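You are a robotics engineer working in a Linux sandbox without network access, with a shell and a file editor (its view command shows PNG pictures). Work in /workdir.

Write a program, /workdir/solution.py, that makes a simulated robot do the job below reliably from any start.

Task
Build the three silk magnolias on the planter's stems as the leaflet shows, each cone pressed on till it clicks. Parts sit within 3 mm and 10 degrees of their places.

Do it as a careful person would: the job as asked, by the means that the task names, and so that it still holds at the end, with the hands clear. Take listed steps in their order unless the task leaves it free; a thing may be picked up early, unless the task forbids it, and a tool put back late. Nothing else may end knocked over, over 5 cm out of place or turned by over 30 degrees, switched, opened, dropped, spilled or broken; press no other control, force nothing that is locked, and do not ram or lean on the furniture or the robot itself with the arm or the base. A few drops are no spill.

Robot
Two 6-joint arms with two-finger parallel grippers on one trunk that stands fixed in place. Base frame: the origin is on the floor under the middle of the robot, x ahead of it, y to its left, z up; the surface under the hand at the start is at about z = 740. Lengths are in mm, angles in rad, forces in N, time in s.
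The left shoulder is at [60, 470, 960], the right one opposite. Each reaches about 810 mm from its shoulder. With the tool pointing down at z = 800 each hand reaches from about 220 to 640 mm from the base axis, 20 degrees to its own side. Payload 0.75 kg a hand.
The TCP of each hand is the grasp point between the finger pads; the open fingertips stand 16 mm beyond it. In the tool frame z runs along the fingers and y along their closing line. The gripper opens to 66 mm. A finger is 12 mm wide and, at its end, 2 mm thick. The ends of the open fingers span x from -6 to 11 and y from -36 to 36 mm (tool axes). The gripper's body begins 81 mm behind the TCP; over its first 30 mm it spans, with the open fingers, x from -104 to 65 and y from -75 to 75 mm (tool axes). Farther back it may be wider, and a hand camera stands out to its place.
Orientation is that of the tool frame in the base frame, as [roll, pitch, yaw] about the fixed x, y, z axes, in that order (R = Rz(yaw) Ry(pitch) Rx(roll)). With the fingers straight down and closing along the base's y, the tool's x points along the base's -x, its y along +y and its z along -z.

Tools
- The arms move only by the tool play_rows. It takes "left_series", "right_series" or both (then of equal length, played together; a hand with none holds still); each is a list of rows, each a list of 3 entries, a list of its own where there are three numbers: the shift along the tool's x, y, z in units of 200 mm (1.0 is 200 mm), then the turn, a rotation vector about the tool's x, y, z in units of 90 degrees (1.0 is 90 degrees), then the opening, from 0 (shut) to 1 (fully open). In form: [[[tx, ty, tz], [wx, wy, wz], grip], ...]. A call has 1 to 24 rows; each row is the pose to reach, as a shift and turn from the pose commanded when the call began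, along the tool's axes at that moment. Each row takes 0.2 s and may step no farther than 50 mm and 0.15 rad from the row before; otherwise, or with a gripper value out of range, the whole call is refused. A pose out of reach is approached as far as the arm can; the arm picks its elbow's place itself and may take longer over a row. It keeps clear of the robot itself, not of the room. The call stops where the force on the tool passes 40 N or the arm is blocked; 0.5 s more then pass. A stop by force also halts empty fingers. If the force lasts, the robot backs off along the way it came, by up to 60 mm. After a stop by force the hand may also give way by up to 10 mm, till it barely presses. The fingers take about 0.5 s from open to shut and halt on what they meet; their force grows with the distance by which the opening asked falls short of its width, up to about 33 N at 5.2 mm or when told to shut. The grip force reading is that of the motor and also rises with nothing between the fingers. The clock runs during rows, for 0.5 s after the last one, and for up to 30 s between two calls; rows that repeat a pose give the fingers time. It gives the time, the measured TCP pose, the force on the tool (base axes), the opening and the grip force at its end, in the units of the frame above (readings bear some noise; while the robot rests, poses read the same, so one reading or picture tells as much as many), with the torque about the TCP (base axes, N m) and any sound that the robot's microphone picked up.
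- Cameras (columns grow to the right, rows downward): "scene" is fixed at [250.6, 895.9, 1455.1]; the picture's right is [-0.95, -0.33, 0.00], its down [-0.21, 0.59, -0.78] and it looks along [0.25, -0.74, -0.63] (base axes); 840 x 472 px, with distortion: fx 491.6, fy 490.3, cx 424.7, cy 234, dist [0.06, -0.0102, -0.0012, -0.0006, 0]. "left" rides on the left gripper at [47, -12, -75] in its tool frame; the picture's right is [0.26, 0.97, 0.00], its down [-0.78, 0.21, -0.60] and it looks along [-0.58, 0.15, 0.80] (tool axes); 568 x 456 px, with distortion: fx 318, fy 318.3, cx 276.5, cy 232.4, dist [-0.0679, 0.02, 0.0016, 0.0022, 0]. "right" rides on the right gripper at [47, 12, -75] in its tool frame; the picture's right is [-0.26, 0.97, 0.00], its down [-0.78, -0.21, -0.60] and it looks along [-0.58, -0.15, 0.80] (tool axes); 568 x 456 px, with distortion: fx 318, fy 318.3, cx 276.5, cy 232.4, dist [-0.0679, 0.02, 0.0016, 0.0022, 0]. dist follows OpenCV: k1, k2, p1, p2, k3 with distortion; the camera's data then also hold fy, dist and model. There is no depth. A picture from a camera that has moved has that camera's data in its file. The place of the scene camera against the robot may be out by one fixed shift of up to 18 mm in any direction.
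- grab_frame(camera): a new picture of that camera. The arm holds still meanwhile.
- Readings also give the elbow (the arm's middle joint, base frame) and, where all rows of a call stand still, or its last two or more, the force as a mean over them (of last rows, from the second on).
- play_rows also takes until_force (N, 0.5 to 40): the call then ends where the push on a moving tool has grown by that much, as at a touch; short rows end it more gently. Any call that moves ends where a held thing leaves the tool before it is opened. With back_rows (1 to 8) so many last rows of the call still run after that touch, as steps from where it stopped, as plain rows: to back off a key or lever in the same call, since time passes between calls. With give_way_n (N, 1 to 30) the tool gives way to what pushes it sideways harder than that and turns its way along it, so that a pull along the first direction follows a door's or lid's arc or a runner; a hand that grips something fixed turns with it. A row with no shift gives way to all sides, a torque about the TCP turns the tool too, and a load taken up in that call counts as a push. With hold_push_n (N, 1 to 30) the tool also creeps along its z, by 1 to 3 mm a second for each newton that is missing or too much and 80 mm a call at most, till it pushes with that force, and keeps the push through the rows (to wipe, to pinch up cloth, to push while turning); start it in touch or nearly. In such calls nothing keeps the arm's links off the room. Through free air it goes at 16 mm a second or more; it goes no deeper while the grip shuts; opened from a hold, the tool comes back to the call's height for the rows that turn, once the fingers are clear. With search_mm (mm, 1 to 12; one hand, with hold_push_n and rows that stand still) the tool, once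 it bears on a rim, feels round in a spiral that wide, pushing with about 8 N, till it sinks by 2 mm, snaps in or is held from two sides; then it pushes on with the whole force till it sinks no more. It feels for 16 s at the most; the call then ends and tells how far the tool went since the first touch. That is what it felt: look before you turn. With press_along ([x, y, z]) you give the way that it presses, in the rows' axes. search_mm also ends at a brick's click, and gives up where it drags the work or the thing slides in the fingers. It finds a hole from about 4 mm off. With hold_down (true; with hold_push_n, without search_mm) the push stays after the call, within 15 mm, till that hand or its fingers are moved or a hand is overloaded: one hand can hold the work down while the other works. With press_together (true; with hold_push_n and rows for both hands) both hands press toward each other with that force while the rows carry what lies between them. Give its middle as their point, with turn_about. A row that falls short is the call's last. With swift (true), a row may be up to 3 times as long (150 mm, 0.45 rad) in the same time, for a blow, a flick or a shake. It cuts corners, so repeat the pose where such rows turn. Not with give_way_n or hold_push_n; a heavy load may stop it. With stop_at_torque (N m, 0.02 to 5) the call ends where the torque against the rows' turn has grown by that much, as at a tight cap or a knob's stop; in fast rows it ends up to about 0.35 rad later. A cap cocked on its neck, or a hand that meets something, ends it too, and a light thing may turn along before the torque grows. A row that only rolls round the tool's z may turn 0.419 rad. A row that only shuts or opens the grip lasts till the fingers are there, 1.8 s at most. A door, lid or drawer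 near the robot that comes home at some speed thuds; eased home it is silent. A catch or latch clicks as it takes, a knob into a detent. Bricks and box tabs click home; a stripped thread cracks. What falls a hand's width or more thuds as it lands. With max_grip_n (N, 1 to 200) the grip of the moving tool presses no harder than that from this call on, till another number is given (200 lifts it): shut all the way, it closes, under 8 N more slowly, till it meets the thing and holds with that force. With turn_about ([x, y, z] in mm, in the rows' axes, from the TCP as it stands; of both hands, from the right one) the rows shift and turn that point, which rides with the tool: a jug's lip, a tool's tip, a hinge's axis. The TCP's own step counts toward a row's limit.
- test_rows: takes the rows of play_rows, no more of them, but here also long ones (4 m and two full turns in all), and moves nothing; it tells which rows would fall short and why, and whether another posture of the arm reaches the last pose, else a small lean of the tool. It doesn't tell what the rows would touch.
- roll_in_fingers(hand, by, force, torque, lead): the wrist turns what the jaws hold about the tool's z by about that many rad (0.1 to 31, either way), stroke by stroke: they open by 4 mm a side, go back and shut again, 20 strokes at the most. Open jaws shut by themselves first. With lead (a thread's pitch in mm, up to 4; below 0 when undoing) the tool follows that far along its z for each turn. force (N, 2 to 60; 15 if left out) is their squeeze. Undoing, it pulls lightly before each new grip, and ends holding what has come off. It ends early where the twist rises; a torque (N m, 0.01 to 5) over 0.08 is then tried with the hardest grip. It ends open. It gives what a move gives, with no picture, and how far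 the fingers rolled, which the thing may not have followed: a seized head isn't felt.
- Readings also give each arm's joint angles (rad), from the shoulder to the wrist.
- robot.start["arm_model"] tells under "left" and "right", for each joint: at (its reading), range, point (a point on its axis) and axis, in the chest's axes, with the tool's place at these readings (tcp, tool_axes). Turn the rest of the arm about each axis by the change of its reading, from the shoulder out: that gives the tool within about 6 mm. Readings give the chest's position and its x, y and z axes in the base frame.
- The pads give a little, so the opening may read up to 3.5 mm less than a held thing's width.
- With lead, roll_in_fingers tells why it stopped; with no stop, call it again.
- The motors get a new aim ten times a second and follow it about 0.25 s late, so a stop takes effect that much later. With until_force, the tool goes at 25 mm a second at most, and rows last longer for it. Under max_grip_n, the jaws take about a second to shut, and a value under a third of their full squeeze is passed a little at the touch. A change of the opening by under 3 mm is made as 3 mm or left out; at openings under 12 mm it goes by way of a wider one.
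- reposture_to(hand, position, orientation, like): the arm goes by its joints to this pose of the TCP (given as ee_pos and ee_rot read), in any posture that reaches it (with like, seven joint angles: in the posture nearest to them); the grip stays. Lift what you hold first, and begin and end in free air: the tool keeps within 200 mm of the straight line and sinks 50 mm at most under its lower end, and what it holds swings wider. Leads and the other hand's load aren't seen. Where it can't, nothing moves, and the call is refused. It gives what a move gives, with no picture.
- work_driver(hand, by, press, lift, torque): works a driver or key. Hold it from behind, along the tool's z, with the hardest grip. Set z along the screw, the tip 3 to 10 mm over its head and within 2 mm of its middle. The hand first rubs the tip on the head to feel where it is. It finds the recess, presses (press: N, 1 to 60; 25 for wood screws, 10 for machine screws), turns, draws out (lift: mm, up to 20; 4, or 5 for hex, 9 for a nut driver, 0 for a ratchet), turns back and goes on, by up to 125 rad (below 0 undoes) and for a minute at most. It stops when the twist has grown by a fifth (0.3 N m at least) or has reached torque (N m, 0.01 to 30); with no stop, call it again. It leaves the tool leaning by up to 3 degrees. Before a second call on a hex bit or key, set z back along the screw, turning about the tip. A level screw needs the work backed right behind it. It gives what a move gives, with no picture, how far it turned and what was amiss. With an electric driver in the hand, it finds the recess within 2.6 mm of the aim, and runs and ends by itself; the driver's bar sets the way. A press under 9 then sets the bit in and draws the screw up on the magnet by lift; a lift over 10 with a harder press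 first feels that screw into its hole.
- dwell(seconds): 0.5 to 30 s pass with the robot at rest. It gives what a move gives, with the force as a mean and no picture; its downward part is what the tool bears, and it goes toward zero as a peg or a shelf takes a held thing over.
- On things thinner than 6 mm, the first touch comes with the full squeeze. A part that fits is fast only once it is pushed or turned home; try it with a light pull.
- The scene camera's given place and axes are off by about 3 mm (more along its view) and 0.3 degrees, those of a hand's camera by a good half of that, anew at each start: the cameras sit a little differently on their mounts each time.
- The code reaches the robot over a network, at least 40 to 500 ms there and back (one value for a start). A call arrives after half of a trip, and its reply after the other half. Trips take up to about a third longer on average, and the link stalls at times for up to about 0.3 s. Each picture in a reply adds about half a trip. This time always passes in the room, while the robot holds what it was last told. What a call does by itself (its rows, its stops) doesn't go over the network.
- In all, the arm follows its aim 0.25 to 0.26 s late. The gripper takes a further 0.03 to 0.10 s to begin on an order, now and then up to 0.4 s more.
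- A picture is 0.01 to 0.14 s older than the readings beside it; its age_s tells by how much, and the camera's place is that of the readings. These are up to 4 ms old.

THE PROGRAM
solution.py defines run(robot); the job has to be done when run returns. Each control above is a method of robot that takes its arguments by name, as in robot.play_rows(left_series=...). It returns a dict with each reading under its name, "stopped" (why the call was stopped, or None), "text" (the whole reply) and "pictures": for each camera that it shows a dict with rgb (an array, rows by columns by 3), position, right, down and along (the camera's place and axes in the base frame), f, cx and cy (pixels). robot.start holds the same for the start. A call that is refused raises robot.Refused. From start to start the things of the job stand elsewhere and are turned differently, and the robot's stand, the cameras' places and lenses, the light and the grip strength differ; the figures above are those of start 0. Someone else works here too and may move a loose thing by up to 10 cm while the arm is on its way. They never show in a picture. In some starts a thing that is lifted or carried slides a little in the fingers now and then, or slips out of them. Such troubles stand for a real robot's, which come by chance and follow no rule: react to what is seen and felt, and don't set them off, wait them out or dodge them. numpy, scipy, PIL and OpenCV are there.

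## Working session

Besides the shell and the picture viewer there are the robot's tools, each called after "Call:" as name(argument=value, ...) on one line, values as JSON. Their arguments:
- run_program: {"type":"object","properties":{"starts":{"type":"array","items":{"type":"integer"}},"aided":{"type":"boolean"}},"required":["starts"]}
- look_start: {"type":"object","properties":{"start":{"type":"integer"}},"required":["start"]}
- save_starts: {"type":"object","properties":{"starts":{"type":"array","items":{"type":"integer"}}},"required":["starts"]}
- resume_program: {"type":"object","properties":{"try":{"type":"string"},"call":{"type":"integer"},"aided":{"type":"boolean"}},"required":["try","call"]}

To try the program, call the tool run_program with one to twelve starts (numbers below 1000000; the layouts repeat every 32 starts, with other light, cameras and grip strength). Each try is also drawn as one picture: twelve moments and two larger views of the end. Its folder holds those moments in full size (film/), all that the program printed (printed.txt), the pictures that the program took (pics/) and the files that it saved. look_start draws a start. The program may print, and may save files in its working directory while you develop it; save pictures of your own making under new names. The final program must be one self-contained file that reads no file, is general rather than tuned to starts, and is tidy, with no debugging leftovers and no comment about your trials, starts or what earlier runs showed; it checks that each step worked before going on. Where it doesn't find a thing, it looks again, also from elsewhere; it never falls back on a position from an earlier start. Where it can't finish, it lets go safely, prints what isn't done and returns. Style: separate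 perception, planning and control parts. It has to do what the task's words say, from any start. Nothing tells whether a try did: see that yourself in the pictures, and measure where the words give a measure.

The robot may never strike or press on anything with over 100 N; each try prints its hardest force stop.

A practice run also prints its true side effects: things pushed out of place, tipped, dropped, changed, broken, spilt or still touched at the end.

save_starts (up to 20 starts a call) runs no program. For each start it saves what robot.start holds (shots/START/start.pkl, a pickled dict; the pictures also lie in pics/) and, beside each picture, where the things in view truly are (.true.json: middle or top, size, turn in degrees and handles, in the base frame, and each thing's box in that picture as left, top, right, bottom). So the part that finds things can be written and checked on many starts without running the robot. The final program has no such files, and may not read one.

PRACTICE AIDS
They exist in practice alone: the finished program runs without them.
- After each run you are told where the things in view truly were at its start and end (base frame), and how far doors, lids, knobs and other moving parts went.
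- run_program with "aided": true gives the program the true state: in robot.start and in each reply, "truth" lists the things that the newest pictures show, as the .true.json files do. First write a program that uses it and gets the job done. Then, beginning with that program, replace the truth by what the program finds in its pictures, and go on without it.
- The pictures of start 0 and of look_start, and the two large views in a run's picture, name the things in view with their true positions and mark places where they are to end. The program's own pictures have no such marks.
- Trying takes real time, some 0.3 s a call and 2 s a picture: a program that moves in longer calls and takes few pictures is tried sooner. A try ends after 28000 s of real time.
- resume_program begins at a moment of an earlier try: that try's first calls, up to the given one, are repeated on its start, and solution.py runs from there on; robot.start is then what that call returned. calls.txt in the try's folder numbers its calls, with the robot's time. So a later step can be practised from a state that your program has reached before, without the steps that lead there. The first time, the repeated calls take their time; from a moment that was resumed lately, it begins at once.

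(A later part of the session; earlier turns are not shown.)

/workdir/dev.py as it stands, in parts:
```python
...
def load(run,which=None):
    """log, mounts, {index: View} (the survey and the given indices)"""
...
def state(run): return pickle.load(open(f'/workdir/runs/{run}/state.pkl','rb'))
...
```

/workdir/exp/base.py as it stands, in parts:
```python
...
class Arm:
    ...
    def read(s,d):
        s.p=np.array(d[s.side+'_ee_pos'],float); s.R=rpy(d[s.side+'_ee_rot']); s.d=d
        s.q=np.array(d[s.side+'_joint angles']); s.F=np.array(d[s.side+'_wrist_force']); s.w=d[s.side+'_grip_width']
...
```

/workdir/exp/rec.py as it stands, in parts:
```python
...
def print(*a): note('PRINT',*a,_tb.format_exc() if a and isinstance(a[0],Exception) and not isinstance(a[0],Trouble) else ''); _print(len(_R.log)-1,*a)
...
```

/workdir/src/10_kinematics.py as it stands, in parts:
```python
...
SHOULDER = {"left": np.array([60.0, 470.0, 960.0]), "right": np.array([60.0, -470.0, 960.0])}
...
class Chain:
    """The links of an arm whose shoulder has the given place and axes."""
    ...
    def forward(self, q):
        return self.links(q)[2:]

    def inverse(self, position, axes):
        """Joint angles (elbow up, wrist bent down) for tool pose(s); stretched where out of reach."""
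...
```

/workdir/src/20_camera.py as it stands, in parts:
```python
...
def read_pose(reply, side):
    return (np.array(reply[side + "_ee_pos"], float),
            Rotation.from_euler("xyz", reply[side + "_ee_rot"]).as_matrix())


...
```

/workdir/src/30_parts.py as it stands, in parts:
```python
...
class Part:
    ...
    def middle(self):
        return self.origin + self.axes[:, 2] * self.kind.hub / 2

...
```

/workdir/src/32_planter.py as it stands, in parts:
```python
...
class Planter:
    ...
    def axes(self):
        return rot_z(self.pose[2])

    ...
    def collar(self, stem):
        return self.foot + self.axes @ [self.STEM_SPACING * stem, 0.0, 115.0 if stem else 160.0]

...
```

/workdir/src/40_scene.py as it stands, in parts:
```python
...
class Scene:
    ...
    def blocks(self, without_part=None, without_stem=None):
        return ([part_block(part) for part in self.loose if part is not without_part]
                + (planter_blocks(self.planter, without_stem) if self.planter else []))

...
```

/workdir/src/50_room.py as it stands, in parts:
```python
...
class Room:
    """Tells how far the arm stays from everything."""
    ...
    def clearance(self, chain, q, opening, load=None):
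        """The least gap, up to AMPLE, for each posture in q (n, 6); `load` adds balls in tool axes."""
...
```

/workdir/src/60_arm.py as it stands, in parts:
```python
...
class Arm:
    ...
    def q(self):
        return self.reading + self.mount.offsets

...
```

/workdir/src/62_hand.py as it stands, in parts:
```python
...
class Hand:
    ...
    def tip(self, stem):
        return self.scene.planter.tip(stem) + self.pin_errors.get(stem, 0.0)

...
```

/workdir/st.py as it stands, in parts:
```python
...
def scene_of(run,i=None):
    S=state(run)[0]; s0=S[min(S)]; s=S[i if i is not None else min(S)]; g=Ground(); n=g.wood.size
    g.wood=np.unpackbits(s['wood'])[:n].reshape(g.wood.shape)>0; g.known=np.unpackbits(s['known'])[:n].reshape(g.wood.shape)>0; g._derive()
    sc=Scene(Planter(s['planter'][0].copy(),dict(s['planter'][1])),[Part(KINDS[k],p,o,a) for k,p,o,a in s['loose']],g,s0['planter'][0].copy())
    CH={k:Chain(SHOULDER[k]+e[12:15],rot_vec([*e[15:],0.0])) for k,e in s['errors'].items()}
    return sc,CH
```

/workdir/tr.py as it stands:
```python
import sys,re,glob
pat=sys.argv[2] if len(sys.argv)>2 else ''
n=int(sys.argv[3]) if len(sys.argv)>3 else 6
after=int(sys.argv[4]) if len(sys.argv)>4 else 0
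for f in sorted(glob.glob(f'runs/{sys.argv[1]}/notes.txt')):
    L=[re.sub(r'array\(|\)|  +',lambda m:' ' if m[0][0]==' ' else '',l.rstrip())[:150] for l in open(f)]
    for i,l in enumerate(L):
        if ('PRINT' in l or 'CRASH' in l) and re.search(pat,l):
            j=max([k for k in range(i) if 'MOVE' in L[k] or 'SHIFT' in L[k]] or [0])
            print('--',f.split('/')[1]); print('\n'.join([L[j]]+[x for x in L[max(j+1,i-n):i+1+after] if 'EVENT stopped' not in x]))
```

```bash
cd /workdir && grep -h calibrated runs/02[0-2]*/notes.txt | awk '{print $4,$5,$6,$7}' | tr '\n' ';'; echo; grep -h "planter" runs/02[12]*/notes.txt | grep -v PRINT | cut -c1-170 | head -30
```

```text
81 [0.13 0.32] ;73 [0.12 0.21] ;74 [0.09 0.17] ;76 [0.12 0.31] ;74 [0.12 0.22] ;80 [0.13 0.37] ;80 [0.13 0.24] ;73 [0.09 0.18] ;79 [0.13 0.28] ;75 [0.11 0.22] ;75 [0.09 0.21] ;81 [0.13 0.27] ;76 [0.12 0.35] ;72 [0.12 0.3 ];75 [0.17 0.33] ;69 [0.13 0.41] ;71 [0.11 0.25] ;81 [0.15 0.33] ;76 [0.1 0.22] ;68 [0.12 0.28] ;
42 69 planter 18 [609.71 127.39   1.69] 1316 0.84 [([612.0, 124.0, 847.0], 97.0, 0)]
374 691 planter 4 [609.61 127.58   1.7 ] 328 0.89 [([612.0, 124.0, 847.0], 97.0, 0)]
385 723 planter 4 [609.45 127.35   1.7 ] 320 0.86 [([612.0, 124.0, 847.0], 97.0, 0)]
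42 63 planter 18 [510.83 -19.77   3.07] 1214 0.84 [([513.0, -22.0, 847.0], -5.0, 0)]
69 146 planter 4 [506.85  -5.45   2.96] 514 0.85 [([509.0, -7.0, 847.0], -11.0, 0)]
101 242 planter 4 [503.47 -14.57   2.89] 528 0.87 [([505.0, -16.0, 847.0], -15.0, 0)]
132 325 planter 4 [500.43 -20.09   2.84] 526 0.87 [([502.0, -22.0, 847.0], -18.0, 0)]
161 408 planter 4 [492.34 -41.4    2.67] 552 0.88 [([494.0, -43.0, 847.0], -28.0, 0)]
42 72 planter 18 [520.42 -50.53   1.5 ] 1220 0.90 [([519.0, -52.0, 847.0], -94.0, 0)]
88 190 planter 4 [535.74 -43.64   1.4 ] 548 0.91 [([534.0, -46.0, 847.0], -100.0, 0)]
132 305 planter 4 [525.08 -36.27   1.49] 549 0.91 [([523.0, -38.0, 847.0], -95.0, 0)]
157 363 planter 4 [486.49 -35.26   1.21] 538 0.87 [([485.0, -37.0, 847.0], -111.0, 0)]
42 73 planter 18 [573.64   3.24   2.06] 1355 0.86 [([572.0, 5.0, 847.0], -62.0, 0)]
71 143 planter 4 [557.36  27.05   2.07] 546 0.90 [([556.0, 29.0, 847.0], -61.0, 0)]
42 76 planter 18 [580.45 119.02   1.95] 1270 0.81 [([583.0, 118.0, 847.0], 112.0, 0)]
69 166 planter 4 [595.25 145.6    1.79] 540 0.87 [([598.0, 144.0, 847.0], 102.0, 0)]
97 255 planter 4 [566.38 136.68   1.56] 548 0.89 [([569.0, 135.0, 847.0], 89.0, 0)]
126 325 planter 4 [543.16 131.19   1.74] 571 0.89 [([546.0, 130.0, 847.0], 99.0, 0)]
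153 391 planter 4 [569.47 134.83   1.54] 539 0.89 [([572.0, 133.0, 847.0], 88.0, 0)]
183 466 planter 4 [544.85 130.36   1.73] 566 0.88 [([547.0, 129.0, 847.0], 99.0, 0)]
211 533 planter 4 [552.83 133.2    1.66] 573 0.90 [([556.0, 132.0, 847.0], 95.0, 0)]
239 600 planter 4 [531.11 124.66   1.83] 570 0.91 [([534.0, 123.0, 847.0], 105.0, 0)]
504 1122 planter 4 [520.51 117.63   1.92] 259 0.86 [([524.0, 116.0, 847.0], 110.0, 0)]
42 59 planter 18 [607.63 -75.04   1.3 ] 1326 0.83 [([605.0, -78.0, 847.0], -106.0, 0)]
70 128 planter 4 [589.34 -66.95   1.45] 498 0.85 [([587.0, -70.0, 847.0], -97.0, 0)]
42 59 planter 18 [521.22  68.86  -0.02] 1215 0.87 [([520.0, 71.0, 847.0], -1.0, 0)]
71 145 planter 4 [486.51  60.31   0.05] 557 0.88 [([486.0, 62.0, 847.0], 3.0, 0)]
98 214 planter 4 [486.7   78.55   0.19] 536 0.88 [([486.0, 81.0, 847.0], 11.0, 0)]
42 64 planter 18 [522.96 115.68   1.59] 1184 0.89 [([523.0, 117.0, 847.0], 91.0, 0)]
84 163 planter 4 [482.82 116.19   1.88] 566 0.90 [([483.0, 118.0, 847.0], 108.0, 0)]
```

```bash
cd /workdir && export OMP_NUM_THREADS=1 OPENBLAS_NUM_THREADS=1 && python3 tr.py 022_start43 stopped 8 8 | cut -c1-200 | head -40; python3 tr.py 022_start39 askew 8 14 | cut -c1-200 | head -50
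```

```text
-- 022_start43
101 213 MOVE cone [ 384. -132.] right [ 5. -5.] -> [ 305. -130.] 6.3
103 216 refind ([1.2, 0.1], '-1' TRUE d[6. 2. 0.] yaw-1 tilt92
105 220 PRINT the right arm was stopped: stopped in row 7 (right hand: the force on the tool passed its limit at 40 N (the readings are from after the
106 222 MOVE cone [ 385. -132.] right [ 90. -10.] -> [320. 50.] 7.3
109 227 refind ([-0.4, 0.4], '2' TRUE d[6. 2. 0.] yaw-3 tilt92
113 233 grip 23.1 [ 384. -131.8 748.3]
117 242 lower [ 0.8 0.4 -0.3]
120 245 MOVE leaf pair [ 603. -256.] right [355. 25.] -> -1 0.6
123 253 refind ([-0.2, 0. ], '0' TRUE d[7. 5. 0.] yaw1 tilt0
127 259 grip 12.6 [ 602.6 -255.3 752.1]
129 261 hold ([-0.2, -0.1, -0.6], '-0.2' w 12.6 TRUE d[ 8. 4. -1.] yaw1 tilt1
-- 022_start39
286 436 MOVE pink narrow petal ring [ 332. -129.] right [160. 35.] -> 0 2.0
288 439 refind ([0.5, 0.2], '-1' TRUE d[ 3. 0. 10.] yaw0 tilt0
291 444 grip 12.2 [ 333.7 -127.7 753.3]
293 446 hold ([ 1.2, 0.3, -0.8], '3.4' w 12.2 TRUE d[ 4. 0. 10.] yaw3 tilt3
293 446 PRINT the pink narrow petal ring sits too far askew in the fingers
296 453 lower [ 0.8 -2. -0.1]
299 457 MOVE pink narrow petal ring [ 561. -177.] right [70. 35.] -> 0 2.0
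302 465 refind ([-2.3, 2.9], '0' TRUE d[ 5. 0. 10.] yaw-0 tilt0
306 470 grip 12.2 [ 559. -173.9 753.5]
308 472 hold ([ 0.2, 0.2, -0.3], '-0.1' w 12.2 TRUE d[ 5. 1. 10.] yaw-1 tilt1
310 478 hold ([0., 0., 0.], '0.0' w 12.2 TRUE d[ 4. 0. 10.] yaw1 tilt1
312 480 pin [-0.2 -0.8]
313 482 sink [ 0.1 -0.6 -19.6] elbow 0.70
313 482 entered [ 0.1 -0.6 -19.6] pinerr [-0.75 -0.63 0. ]
314 483 lower [-0.1 -0.5 0.6]
318 487 turn 1 1 TRUE d[ 5. 1. 10.] yaw-0 tilt0
318 487 MOVE stamen ring [ 375. -241.] right [215. 25.] -> -1 0.5
321 496 refind ([0.1, 0.4], '0' TRUE d[ 4. -1. 0.] yaw-173 tilt0
326 502 grip 21.7 [ 372.9 -241.3 747.4]
```

```bash
cd /workdir && export OMP_NUM_THREADS=1 OPENBLAS_NUM_THREADS=1 && cat calls.py; python3 calls.py 022_start43 101 109 | cut -c1-330; python3 - <<'EOF'
import pickle
L=pickle.load(open('/workdir/runs/022_start43/log.pkl','rb'))
print(L[105][2]['text'][:900])
EOF
```

```text
import sys,pickle,numpy as np
np.set_printoptions(precision=2,suppress=True,linewidth=200)
L=pickle.load(open(f'runs/{sys.argv[1]}/log.pkl','rb'))
for i in range(int(sys.argv[2]),int(sys.argv[3])+1):
    n,k,d=L[i]
    if n=='grab_frame': print(i,'pic'); continue
    if 'refused' in d: print(i,n,'REFUSED',d['refused'][:200]); continue
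    s=k.get('hand') or ('left' if 'left_series' in k else 'right'); rows=k.get(s+'_series')
    print(i,n[:4],s[0],rows and len(rows),rows and np.round(np.array(rows[-1][0])*200,1),'t%.1f'%d['t'],np.array(d[s+'_ee_pos']),'F',np.array(d[s+'_wrist_force']),'q',np.delete(d[s+'_joint angles'],2),'w',d[s+'_grip_width'],(d['stopped'] or '')[:60],d.get('heard') or '','OOR' if 'out of reach' in d['text'] else '')
101 play l 12 [ 126.9  190.6 -218. ] t213.0 [ 357.8  450.1 1068.3] F [8.5 0.3 2.4] q [-0.19 -0.3   1.91  0.4   1.43 -1.39] w 65.6   
102 play r 13 [-190.2  139.1  347.5] t216.2 [ 387.  -116.5  815.7] F [-5.1 -7.   2.7] q [ 0.87  0.57  1.59 -0.15  0.88  1.22] w 49.6   
103 pic
104 play r 6 [ 6.8 -8.2 44.5] t218.2 [ 387.4 -117.2  778.8] F [-3.1 -3.3 15.3] q [ 0.87  0.64  1.61 -0.16  0.79  1.24] w 25.5   
105 play r 7 [-0.7  4.9 10.8] t219.9 [ 387.2 -117.4  779.1] F [-4.3 -4.8  5.2] q [ 0.87  0.64  1.61 -0.16  0.8   1.24] w 25.8 stopped in row 7 (right hand): the force on the tool passed   
106 play r 6 [-12.3  10.5 -55.1] t221.7 [ 391.3 -114.   823. ] F [ 0.9  1.1 -6.8] q [ 0.87  0.56  1.59 -0.15  0.88  1.23] w 26.5   
107 repo r None None t223.7 [ 392.1 -113.8  823.7] F [ 5.6  6.3 -2.6] q [ 0.87  0.56  1.58 -0.15  0.88  1.23] w 26.5   
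108 play r 14 [  5.2 -13.   18.4] t227.1 [ 387.5 -121.4  814.3] F [0.5 2.1 4.1] q [ 0.81  0.51  1.72  0.04  0.7  -0.44] w 49.6   
109 pic
t: 219.9
left_ee_pos: [356.6, 450.1, 1067.8]
left_ee_rot: [3.126, 0.407, 1.983]
left_wrist_force: [3.2, 0.6, 0.6]
left_ft_torque: [0.03, 0.13, -0.04]
left_grip_width: 65.6
left_finger_force: 0.1
left_joint angles: [-0.192, -0.302, 0.0, 1.916, 0.396, 1.429, -1.388]
left_elbow: [28.1, 464.1, 1264.0]
right_ee_pos: [387.2, -117.4, 779.1]
right_ee_rot: [3.102, 0.145, 2.873]
right_wrist_force: [-4.3, -4.8, 5.2]
right_ft_torque: [0.41, -0.43, 0.11]
right_grip_width: 25.8
right_finger_force: 0.1
right_joint angles: [0.869, 0.642, 0.0, 1.607, -0.157, 0.803, 1.239]
right_elbow: [206.9, -296.2, 1164.9]
right joints allow a turn about the tool's z of: [1.745, -4.189]
chest position: [-0.1, -0.1, 960.0]
chest axes: [[1.0, 0.0001, 0.0002], [-0.0001, 1.0, 0.0001], [-0.0002, -0.0001, 1.0]]
stops so far: 1, the hardest at 40 N
stopped in row 7 (right hand): the force on the tool passed its limit at 40 N 
```

```bash
cd /workdir && ls runs/022_start43/pics | sed -n 1,40p | tr '\n' ' '; python3 - <<'EOF'
import pickle,numpy as np
np.set_printoptions(precision=1,suppress=True)
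S,H=pickle.load(open('/workdir/runs/022_start43/state.pkl','rb'))
s=S[101]
print(s['planter'])
for l in s['loose']: print(l[0],l[1],l[2], np.degrees(np.arctan2(l[3][1,0],l[3][0,0])).round())
EOF
```

```text
000_left.json 000_left.png 000_right.json 000_right.png 000_scene.json 000_scene.png 007_left.json 007_left.png 010_left.json 010_left.png 012_left.json 012_left.png 014_left.json 014_left.png 017_left.json 017_left.png 019_left.json 019_left.png 021_left.json 021_left.png 024_left.json 024_left.png 026_left.json 026_left.png 030_right.json 030_right.png 033_right.json 033_right.png 035_right.json 035_right.png 037_right.json 037_right.png 040_right.json 040_right.png 042_right.json 042_right.png 044_right.json 044_right.png 047_right.json 047_right.png (array([486.4,  11.6,   1.3]), {-1: 0, 1: 0, 0: 0})
stamen ring False [448.2 126.2 740. ] 0.0
narrow petal ring False [368.9 -49.3 740. ] -23.0
leaf pair False [520.8 233.7 740. ] -3.0
cone False [ 395.3 -136.7  748.4] -22.0
cone False [ 456.2 -221.5  748.4] -25.0
stamen ring False [420.8 187.7 740. ] 0.0
narrow petal ring True [ 473.5 -365.3  740. ] 22.0
leaf pair False [ 602.9 -255.6  740. ] 2.0
leaf pair False [ 612.5 -368.   740. ] 64.0
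wide petal ring False [661.8 335.1 740. ] -13.0
narrow petal ring False [ 327.3 -323.4  740. ] -2.0
wide petal ring True [328.3 194.6 740. ] 20.0
wide petal ring False [398.8 335.2 740. ] -26.0
cone False [ 339.3 -191.8  748.4] 76.0
stamen ring False [529.7 365.1 740. ] -55.0
```

```bash
cd /workdir && ls runs/022_start43/pics | grep png | sed -n 20,36p | tr '\n' ' '; cat runs/022_start43/notes.txt | sed -n 1,28p | cut -c1-170
```

```text
047_right.png 049_right.png 076_right.png 080_left.png 082_left.png 086_right.png 090_right.png 108_left.png 115_left.png 125_right.png 132_right.png 148_right.png 155_right.png 158_right.png 160_right.png 173_right.png 178_left.png 42 59 calibrated 69 [0.13 0.41]
42 59 planter 18 [526.18  13.59   1.55] 1256 0.86 [([531.0, 17.0, 847.0], -91.0, 0)]
42 59 SHIFT right -1 [-75.99   1.42  -0.  ] [526.18  13.59   1.55] [484.68   9.44   1.27] stroke [ 0.12 -0.16  0.27 -0.12 -0.07  0.22]
46 97   grip 5.4 [ 523.9 -110.5  899.9]
47 98   push 3.5 [ 524.  -110.4  899.9] [0.5, 0.6, 2.5]
49 100   push 5.5 [ 521.4 -110.6  900.9] [2.1, 2.3, -12.0]
50 102   push 7.5 [ 521.7 -110.2  901.5] [1.5, 3.5, -12.9]
51 103   push 9.5 [ 523.6 -109.3  903.6] [7.9, 7.7, -12.3]
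52 104   push 11.5 [ 522.7 -108.8  904.2] [0.4, 1.1, -17.9]
56 114   push 0.0 [ 448.9 -106.1  901.2] [-2.3, -2.4, 5.4]
59 117   shifted [485.49  12.41   1.27]
62 124 look right [ 479.  -65. 1144.] missing []
65 131 look left [ 479.   63. 1079.] missing []
67 134 look left [ 567.  178. 1137.] missing []
70 142 look right [ 302.  -41. 1144.] missing []
70 142 planter 4 [486.42  11.59   1.26] 523 0.85 [([492.0, 15.0, 847.0], -107.0, 0)]
70 142 MOVE cone [622. -37.] right [225. -40.] -> [ 335. -205.] 11.6
73 159   refind (array([-0.3, -0.7]), '2') TRUE d[5. 4. 0.] yaw0 tilt92
77 165   grip 13.9 [623.2 -41.9 749.8]
82 178   lower [1.3 1.6 0.9]
86 186 MOVE stamen ring [631. 155.] left [300.  30.] -> [530. 365.] 5.7
88 190   refind (array([-0.5,  0.3]), '0') TRUE d[5. 5. 0.] yaw-112 tilt0
92 196   grip 22.8 [630.3 155.3 748.3]
94 198   hold (array([ 0.2,  0.4, -0.6]), '0.1') w 22.8 TRUE d[ 5.  4. -0.] yaw-112 tilt0
97 204   lower [-0.3  0.1 -0.6]
101 213 MOVE cone [ 384. -132.] right [ 5. -5.] -> [ 305. -130.] 6.3
103 216   refind (array([1.2, 0.1]), '-1') TRUE d[6. 2. 0.] yaw-1 tilt92
105 220 EVENT stopped in row 7 (right hand): the force on the tool passed its limit at 40 N (the readings are from after the stop); the commanded pose is now the measured
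```

View /workdir/runs/022_start43/pics/125_right.png

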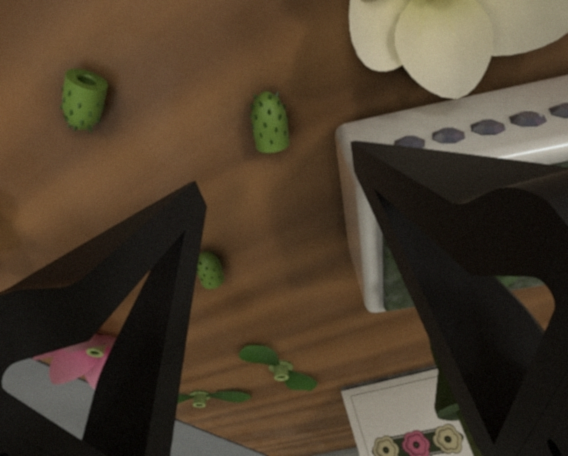

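```bash
cd /workdir && export OMP_NUM_THREADS=1 OPENBLAS_NUM_THREADS=1 && cat st.py; cat dev.py | head -40; cat > t_blk.py <<'EOF'
import pickle,numpy as np
from st import *
np.set_printoptions(precision=1,suppress=True,linewidth=200)
scene,chains=scene_of('022_start43',101)
S,H=pickle.load(open('runs/022_start43/state.pkl','rb')); L=pickle.load(open('runs/022_start43/log.pkl','rb'))
err=S[101]['errors']['right']
for i in (102,104,105):
    rd=Chain(SHOULDER['right']).inverse(*read_pose(L[i][2],'right')); q=rd+err[:6]
    p,ax=chains['right'].forward(q); print(i,p,np.degrees(np.arccos(-ax[2,2])))
    pl=scene.planter
    for name,pt in (('tip',pl.tip(-1)),('collar',pl.collar(-1)),('corner',pl.foot+pl.axes@[-140,42.5,57]),('corner2',pl.foot+pl.axes@[-140,-42.5,57])):
        print('  ',name,(pt-p)@ax)
    room=Room(scene,min(scene.loose,key=lambda x:np.linalg.norm(x.middle[:2]-[384,-132])))
    B=room.blocks.copy(); out=[]
    for b in B:
        room.blocks=b[None]; g=room.clearance(chains['right'],q[None],25.5)[0]
        if g<15: print('   gap',round(g,1),b)
EOF
python3 t_blk.py
```

```text
exec(open('dev.py').read())
import warnings; warnings.simplefilter('ignore')
def scene_of(run,i=None):
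    S=state(run)[0]; s0=S[min(S)]; s=S[i if i is not None else min(S)]; g=Ground(); n=g.wood.size
    g.wood=np.unpackbits(s['wood'])[:n].reshape(g.wood.shape)>0; g.known=np.unpackbits(s['known'])[:n].reshape(g.wood.shape)>0; g._derive()
    sc=Scene(Planter(s['planter'][0].copy(),dict(s['planter'][1])),[Part(KINDS[k],p,o,a) for k,p,o,a in s['loose']],g,s0['planter'][0].copy())
    CH={k:Chain(SHOULDER[k]+e[12:15],rot_vec([*e[15:],0.0])) for k,e in s['errors'].items()}
    return sc,CH
import os,glob,pickle,json,sys,time
exec(''.join(open(f).read() for f in sorted(glob.glob('/workdir/src/*.py'))))
np.set_printoptions(precision=2,suppress=True,linewidth=200)
def start(s): return pickle.load(open(f'/workdir/shots/{s%32}/start.pkl','rb'))
def truth(s):
    T={}
    for c in ('scene','left','right'):
        for t in json.load(open(f'/workdir/shots/{s%32}/pics/000_{c}.true.json'))['things']: T[(t['name'],tuple(t['centre']))]=t
    return list(T.values())
def save(name,rgb): cv2.imwrite('/workdir/v/'+name+'.png',np.ascontiguousarray(rgb[...,::-1] if rgb.ndim==3 else rgb))
def tile(ims,cols):
    ims=[np.dstack([i]*3) if i.ndim==2 else i for i in ims]
    H=max(i.shape[0] for i in ims);W=max(i.shape[1] for i in ims)
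    ims=[cv2.copyMakeBorder(i.astype(np.uint8),0,H-i.shape[0],0,W-i.shape[1],0) for i in ims]
    while len(ims)%cols: ims.append(np.zeros_like(ims[0]))
    return np.vstack([np.hstack(ims[i:i+cols]) for i in range(0,len(ims),cols)])
def picture(run,L,i):
    s=L[i][1]['camera']; p=dict(L[i][2]['pictures'][s])
    if 'rgb' not in p: p['rgb']=cv2.imread(sorted(glob.glob(f'/workdir/runs/{run}/pics/*.png'),key=lambda f:int(os.path.basename(f).split('_')[0]))[3+sum(l[0]=='grab_frame' for l in L[:i])])[...,::-1].copy()
    return p
def load(run,which=None):
    """log, mounts, {index: View} (the survey and the given indices)"""
    L=pickle.load(open(glob.glob(f'/workdir/runs/{run}/log.pkl')[0],'rb')); M={s:Mount(s,L[0][2]) for s in SIDES}; V={}; n_=0
    for i,(n,k,d) in enumerate(L):
        if n in('play_rows','start','reposture_to','dwell') and 'refused' not in d: last=d
        if n=='grab_frame' and k['camera']!='scene':
            s=k['camera']; M[s].compare(d['pictures'][s],*read_pose(last,s)); n_+=1
            if n_<=18 or which is None or i in which:
                v=V[i]=View(picture(run,L,i),M[s],last[s+'_grip_width']); v.last=last; v.index=i; v.truth=d.get('truth')
    for s in SIDES: balance_colours(M[s],[v for v in V.values() if v.mount.side==s][:9])
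    if os.path.exists(f'/workdir/runs/{run}/state.pkl'):
        S=pickle.load(open(f'/workdir/runs/{run}/state.pkl','rb'))[0]
        if S:
            for s in SIDES: M[s].errors=S[min(S)]['errors'][s]
    for v in V.values(): v.locate()
    return L,M,V
def state(run): return pickle.load(open(f'/workdir/runs/{run}/state.pkl','rb'))
KINDS={k.name:k for k in LAYERS}
def crop(v,p,r=60,z=3):
    c=v.camera.project(np.array(p,float)); M_=np.array([[z,0,z*(r-c[0])],[0,z,z*(r-c[1])]],float)
102 [ 384.4 -130.1  815.3] 5.308268649503064
   tip [-63.1  41.5 -89. ]
   collar [-58.   41.1 -34.2]
   corner [-10.   25.8  19.5]
   corner2 [-94.6  23.5  27.3]
   gap 11.2 [486.4  11.6   1.3 140.   42.5   0.  797. ]
   gap 8.3 [ 448.3 -106.4    0.     0.     0.     8.   910. ]
104 [ 385.2 -131.2  778.3] 5.349670875990479
   tip [ -64.9   43.7 -125.7]
   collar [-59.8  43.2 -71. ]
   corner [-11.9  27.1 -17.4]
   corner2 [-96.5  26.1  -9.5]
   gap 4.3 [486.4  11.6   1.3 140.   42.5   0.  797. ]
   gap 6.4 [ 448.3 -106.4    0.     0.     0.     8.   910. ]
105 [ 385.  -131.4  778.7] 5.191925135441107
   tip [ -64.7   43.1 -125.8]
   collar [-59.7  42.9 -71.1]
   corner [-12.   27.2 -17.2]
   corner2 [-96.7  26.4  -9.5]
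   gap 4.5 [486.4  11.6   1.3 140.   42.5   0.  797. ]
   gap 5.9 [ 448.3 -106.4    0.     0.     0.     8.   910. ]
```

```bash
cd /workdir && export OMP_NUM_THREADS=1 OPENBLAS_NUM_THREADS=1 && python3 - <<'EOF'
import pickle,glob,numpy as np
L=pickle.load(open('/workdir/runs/022_start43/log.pkl','rb'))
for i in (102,104,105,106,110,111,112): print(i,L[i][2]['right_wrist_force'],L[i][2]['right_ft_torque'],L[i][2]['right_ee_rot'])
EOF
cat > t_short.py <<'EOF'
# how far above its aim the hand ends after the first leg of close_on
exec(open('dev.py').read())
import re
out=[]
for run in sorted(glob.glob('runs/02[12]_*')):
    L=pickle.load(open(run+'/log.pkl','rb')); N=open(run+'/notes.txt').read().split('\n')
    for a,l in enumerate(N):
        if 'refind' in l and 'PRINT' not in N[a+1]:
            i=int(l.split()[0]); s=L[i][1]['camera']
            g=[int(x.split()[0]) for x in N[a+1:a+3] if ' grip ' in x]
            if not g: print('no grip',run,l[:60],N[a+1][:80]); continue
            z1=L[i+1][2][s+'_ee_pos'][2]; z2=L[g[0]-1][2][s+'_ee_pos'][2]
            out.append((z1-z2-14,L[i+1][2][s+'_wrist_force'][2]))
out=np.array(out); print(len(out),np.percentile(out[:,0],[0,1,10,50,90,99,100]),np.percentile(out[:,1],[0,1,10,50,90,99,100]))
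EOF
python3 t_short.py
```

```text
102 [-5.1, -7.0, 2.7] [-0.13, 0.25, -0.03] [3.099, 0.15, 2.887]
104 [-3.1, -3.3, 15.3] [0.19, -0.08, -0.04] [3.094, 0.147, 2.875]
105 [-4.3, -4.8, 5.2] [0.41, -0.43, 0.11] [3.102, 0.145, 2.873]
106 [0.9, 1.1, -6.8] [0.17, -0.21, 0.05] [3.079, 0.16, 2.868]
110 [-0.2, -0.2, 3.6] [-0.2, 0.14, 0.05] [-3.082, 0.202, -1.878]
111 [-3.0, -2.8, 2.5] [-0.17, 0.09, 0.04] [-3.084, 0.201, -1.88]
112 [-2.5, -1.1, 3.1] [-0.2, 0.12, 0.09] [-3.084, 0.201, -1.88]
no grip runs/021_start3 558 890   refind (array([ 2.7, -0.4]), '2') TRUE d[-5. -3.   564 898 EVENT stopped in row 1 (right hand): the force on the tool passed its li
no grip runs/022_start43 103 216   refind (array([1.2, 0.1]), '-1') TRUE d[6. 2. 0.]  105 220 EVENT stopped in row 7 (right hand): the force on the tool passed its li
334 [-4.8  -4.3  -1.9   0.1   2.37  4.53  5.5 ] [0.9  2.1  2.9  3.8  4.7  5.37 6.3 ]
```

```bash
cd /workdir && export OMP_NUM_THREADS=1 OPENBLAS_NUM_THREADS=1 && python3 calls.py 021_start3 557 566 | cut -c1-200; cat pa.sh; cat ed.py; cp o.txt o_before.txt; cut -c1-150 o.txt | head -40
```

```text
557 play r 22 [ -75.9 -121.3   97.5] t890.2 [ 444.  -185.4  816.3] F [0.  1.8 3.4] q [ 0.79  0.45  2.12 -2.    0.41  2.38] w 49.7   
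558 pic
559 play r 6 [20.4  3.5 30.9] t892.2 [ 444.8 -183.3  774.2] F [-4.2 -3.3  5.4] q [ 0.77  0.57  2.12 -2.31  0.45  2.67] w 26.6   
560 play r 5 [10.7  0.9  9.4] t893.8 [ 444.8 -183.3  761. ] F [-5.1 -5.2  7.7] q [ 0.78  0.61  2.11 -2.36  0.47  2.72] w 26.8   
561 play r 2 [ 1.9 -0.6  0.7] t894.8 [ 445.3 -182.8  761. ] F [-7.9 -4.5 11.6] q [ 0.78  0.62  2.11 -2.37  0.48  2.73] w 26.8   
562 play r 2 [ 2.3 -0.1 -0. ] t895.8 [ 445.5 -182.9  761. ] F [-8.4 -5.6 11.3] q [ 0.78  0.62  2.1  -2.36  0.48  2.73] w 26.8   
563 play r 2 [ 0.6 -0.1 -0. ] t896.8 [ 445.5 -182.9  761. ] F [-8.1 -5.9 10. ] q [ 0.78  0.62  2.1  -2.36  0.48  2.73] w 26.8   
564 play r 1 [0. 0. 0.] t897.9 [ 447.8 -186.8  761.2] F [1.5 1.9 0.4] q [ 0.77  0.62  2.1  -2.35  0.48  2.73] w 14.2 stopped in row 1 (right hand): the force on the tool passed   
565 play r 7 [-52.1  -1.4 -44.1] t899.9 [ 451.1 -187.3  823.5] F [ 5.3  5.6 -8.5] q [ 0.77  0.43  2.13 -2.08  0.4   2.43] w 14.2   
566 repo r None None t901.4 [ 450.8 -187.8  824.1] F [ 4.5  4.8 -6.9] q [ 0.77  0.43  2.13 -2.07  0.4   2.42] w 14.2   
export OMP_NUM_THREADS=1 OPENBLAS_NUM_THREADS=1
python3 plan_all.py $(seq 0 2 30) > o1.txt 2>&1 &
python3 plan_all.py $(seq 1 2 31) > o2.txt 2>&1
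wait
cat o1.txt o2.txt | sort -n > o.txt
def sub(f,a,b,n=1):
    s=open('/workdir/src/'+f).read(); assert s.count(a)>=1,(f,a); open('/workdir/src/'+f,'w').write(s.replace(a,b) if n==0 else s.replace(a,b,n))
def between(f,a,b,new):
    s=open('/workdir/src/'+f).read(); i=s.index(a); j=s.index(b,i) if b else len(s); open('/workdir/src/'+f,'w').write(s[:i]+new+s[j:])
0 OK 21 SHIFT[l-1 -39,-10,-16] sL> lL1 lR2 lR> lL1 wL0 wL2 wL1 nL1 nR1 nR> nL1 sL0 sR2 sL1 cR3 cR> cL3 cL> cL3 13s
1 OK 19 lR1 lL1 lR> lL1 wL1 wL2 wL1 nR0 nR> nL1 nR> nL2 sR1 sL1 sL1 cR3 cL3 cR> cR3 14s
2 OK 23 sR> SHIFT[r1 -30,35,-15] lL> cR> cL> lR1 lL1 lR1 wL0 wL> wL> wR3 wL1 nR0 nL2 nR1 sR1 sL1 sR1 cR3 cL3 cL> cL3 36s
3 OK 22 SHIFT[l-1 -26,10,11] cL> lR1 lL2 lR4 wL1 wL> wR1 wL> wR2 nR0 nR> nL1 nR1 sR1 sL1 sR1 cR4 cR> cL3 cL> cR3 17s
4 OK 18 sR> lL1 lR3 lL6 wL0 wL> wR2 wL1 nL1 nR2 nR> nL1 sL1 sR2 sL1 cL3 cR3 cR5 19s
5 OK 20 SHIFT[l-1 -74,1,0] lR1 lL1 lR3 wL0 wL1 wL0 nR0 nR> nL2 nR2 sL1 sL2 sR2 cR> cR3 cR> cL4 cL> cL3 21s
6 OK 25 sR> nL> sL> SHIFT[l1 -40,4,16] SHIFT[r-1 -26,-10,-11] cL> cL> lL1 lR1 lR5 wL0 wL1 wL2 nR1 nL1 nR> nL1 sR1 sL1 sL1 cR3 cR> cL3 cL> cL3 151s
7 OK 20 SHIFT[l-1 -19,6,6] cR> lL1 lR> lL1 lR3 wL0 wL1 wL1 nR0 nL1 nR2 sR0 sL1 sL2 cR3 cR> cL3 cR> cR3 22s
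8 OK 19 lL1 lR1 lR> lL1 wL0 wL> wR1 wL1 nR1 nL1 nR> nL1 sL1 sR2 sL2 cR3 cR> cL3 cR5 25s
9 OK 21 sR> lR1 lL1 lR> lR1 wL0 wL> wR1 wL2 nR0 nR> nL1 nR1 sR1 sL3 sR2 cR3 cR> cL3 cL> cL3 24s
10 OK 21 SHIFT[l-1 -15,6,6] sL> sL> lR1 lL1 lR3 wL1 wL> wR1 wR2 nR0 nR> nL1 nR1 sR1 sL1 sL> sR1 cR3 cL4 cR5 18s
11 OK 21 SHIFT[r1 -40,-4,-16] sL> cR> cR> lR1 lL1 lR2 wL0 wL4 wL1 nR0 nL1 nR1 sL1 sL4 sL4 cR3 cR> cL3 cR> cR3 111s
12 OK 22 lR> lR1 lL1 lR2 wL1 wL> wR1 wL> wR1 nR0 nR> nL1 nR1 sR1 sL1 sR1 cL> cL3 cR> cR3 cR> cR3 20s
13 OK 23 SHIFT[l-1 -40,7,16] sL> cL> lL1 lR3 lR> lL1 wL0 wL2 wL1 nL1 nR1 nR> nL1 sL0 sR2 sL1 cL> cL3 cL> cR3 cL> cL3 73s
14 OK 23 SHIFT[r-1 -14,16,-5] SHIFT[r1 -28,-18,-10] sL> lR1 lR2 lL2 wL0 nR> wL> wR1 wL1 nR0 nR1 nR1 sL1 sL> sR1 sL1 cL3 cL> cR4 cL> cL3 72s
15 OK 19 cL> lL1 lR> lL1 lR> lL1 wL0 wL1 wL0 nL1 nL1 nR> nL1 sL1 sL1 sL4 cL3 cL4 cL4 30s
16 OK 22 cL> lL1 lR4 lR> lL1 wL0 wL1 wL0 nR1 nR> nL1 nR> nL1 sL1 sL1 sL1 cL> cL3 cR> cR3 cL> cL3 24s
17 OK 21 lL> cL> cR> lL1 lR1 lR> lL1 wL0 wL3 wL1 nR1 nL1 nR> nL1 sR1 sL1 sL1 cL3 cR3 cL> cL3 20s
18 OK 18 lR1 lL1 lR> lL1 wL1 wL4 wL1 nR0 nR> nL1 nR> nL1 sL1 sR2 sL1 cL3 cL3 cL5 17s
19 OK 22 cL> cL> lL1 lL> lL1 lR5 wL0 wL1 wL1 nR1 nR> nL2 nR> nR2 sL0 sL1 sL1 cL4 cL> cL3 cL> cL3 97s
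20 OK 19 cL> cL> lL1 lR1 lR> lL1 wL0 wL4 wL1 nR0 nL1 nR4 sL0 sR1 sL1 cL3 cL6 cL> cL3 14s
21 OK 23 SHIFT[l-1 -24,29,9] SHIFT[r1 -28,-5,-11] cL> lR0 lL1 SHIFT[r1 -12,15,-6] lL> lL2 wL0 wL1 wL1 nR0 nL2 nR> nL1 sR1 sL1 sL1 cR4 cR> cL3 cR> cR3 
22 OK 17 lR1 lL1 lR4 wL1 wL> wR1 wR2 nR0 nR> nL1 nR2 sR1 sL1 sR2 cR3 cL3 cL3 15s
23 OK 18 SHIFT[r1 -44,14,-15] lL1 lR1 lR4 wL0 wL> wL> wR1 wL1 nR0 nL1 nR2 sR0 sL1 sL2 cR3 cL3 cR5 14s
24 OK 19 SHIFT[r-1 5,-30,0] lR1 lL1 lR2 wL0 wL> wR1 wR4 nR0 nR> nL1 nR1 sR1 sL1 sR3 cL3 cR3 cL> cR3 17s
25 OK 23 sL> sL> cR> cR> lL1 lR1 lR2 wL0 wL> wR1 wL1 nR1 nR1 nR1 sL1 sL> sR1 sL1 cR4 cR> cR3 cR> cR3 18s
26 OK 21 SHIFT[r-1 -53,22,-20] lL> lL1 lR3 lR> lL1 wL0 wL2 wL0 nL1 nR1 nR> nL1 sL1 sR1 sL1 cL3 cL> cL3 cR> cL3 27s
27 OK 20 cL> lL1 lR2 lR> lL1 wL0 wL1 wL1 nL1 nR1 nR> nL1 sL1 sR2 sL4 cL3 cL> cL3 cL> cL3 16s
28 OK 21 SHIFT[r1 -28,-2,-11] sL> cR> cL> lR1 lL1 lR3 wL0 wL1 wL0 nR0 nL4 nR3 sL1 sR1 sL1 cR7 cL> cL3 cR> cR2 21s
29 OK 19 lL1 lR1 lR3 wL0 wL> wL> wR1 wL3 nR0 nL2 nR1 sL1 sR1 sR1 cR4 cR> cL3 cL> cL3 17s
30 OK 21 SHIFT[r-1 -13,-17,-5] sL> lR1 lL1 lR> lR2 wL0 wL> wR1 wL3 nR0 nL2 nR2 sL1 sR1 sL4 cR3 cR> cL3 cL> cL3 18s
31 OK 21 cR> lL1 lR1 lR> lL2 wL0 wL> wR1 wL1 nR1 nR> nL1 nR> nL2 sR1 sL1 sL3 cR3 cL3 cR> cR3 16s
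```

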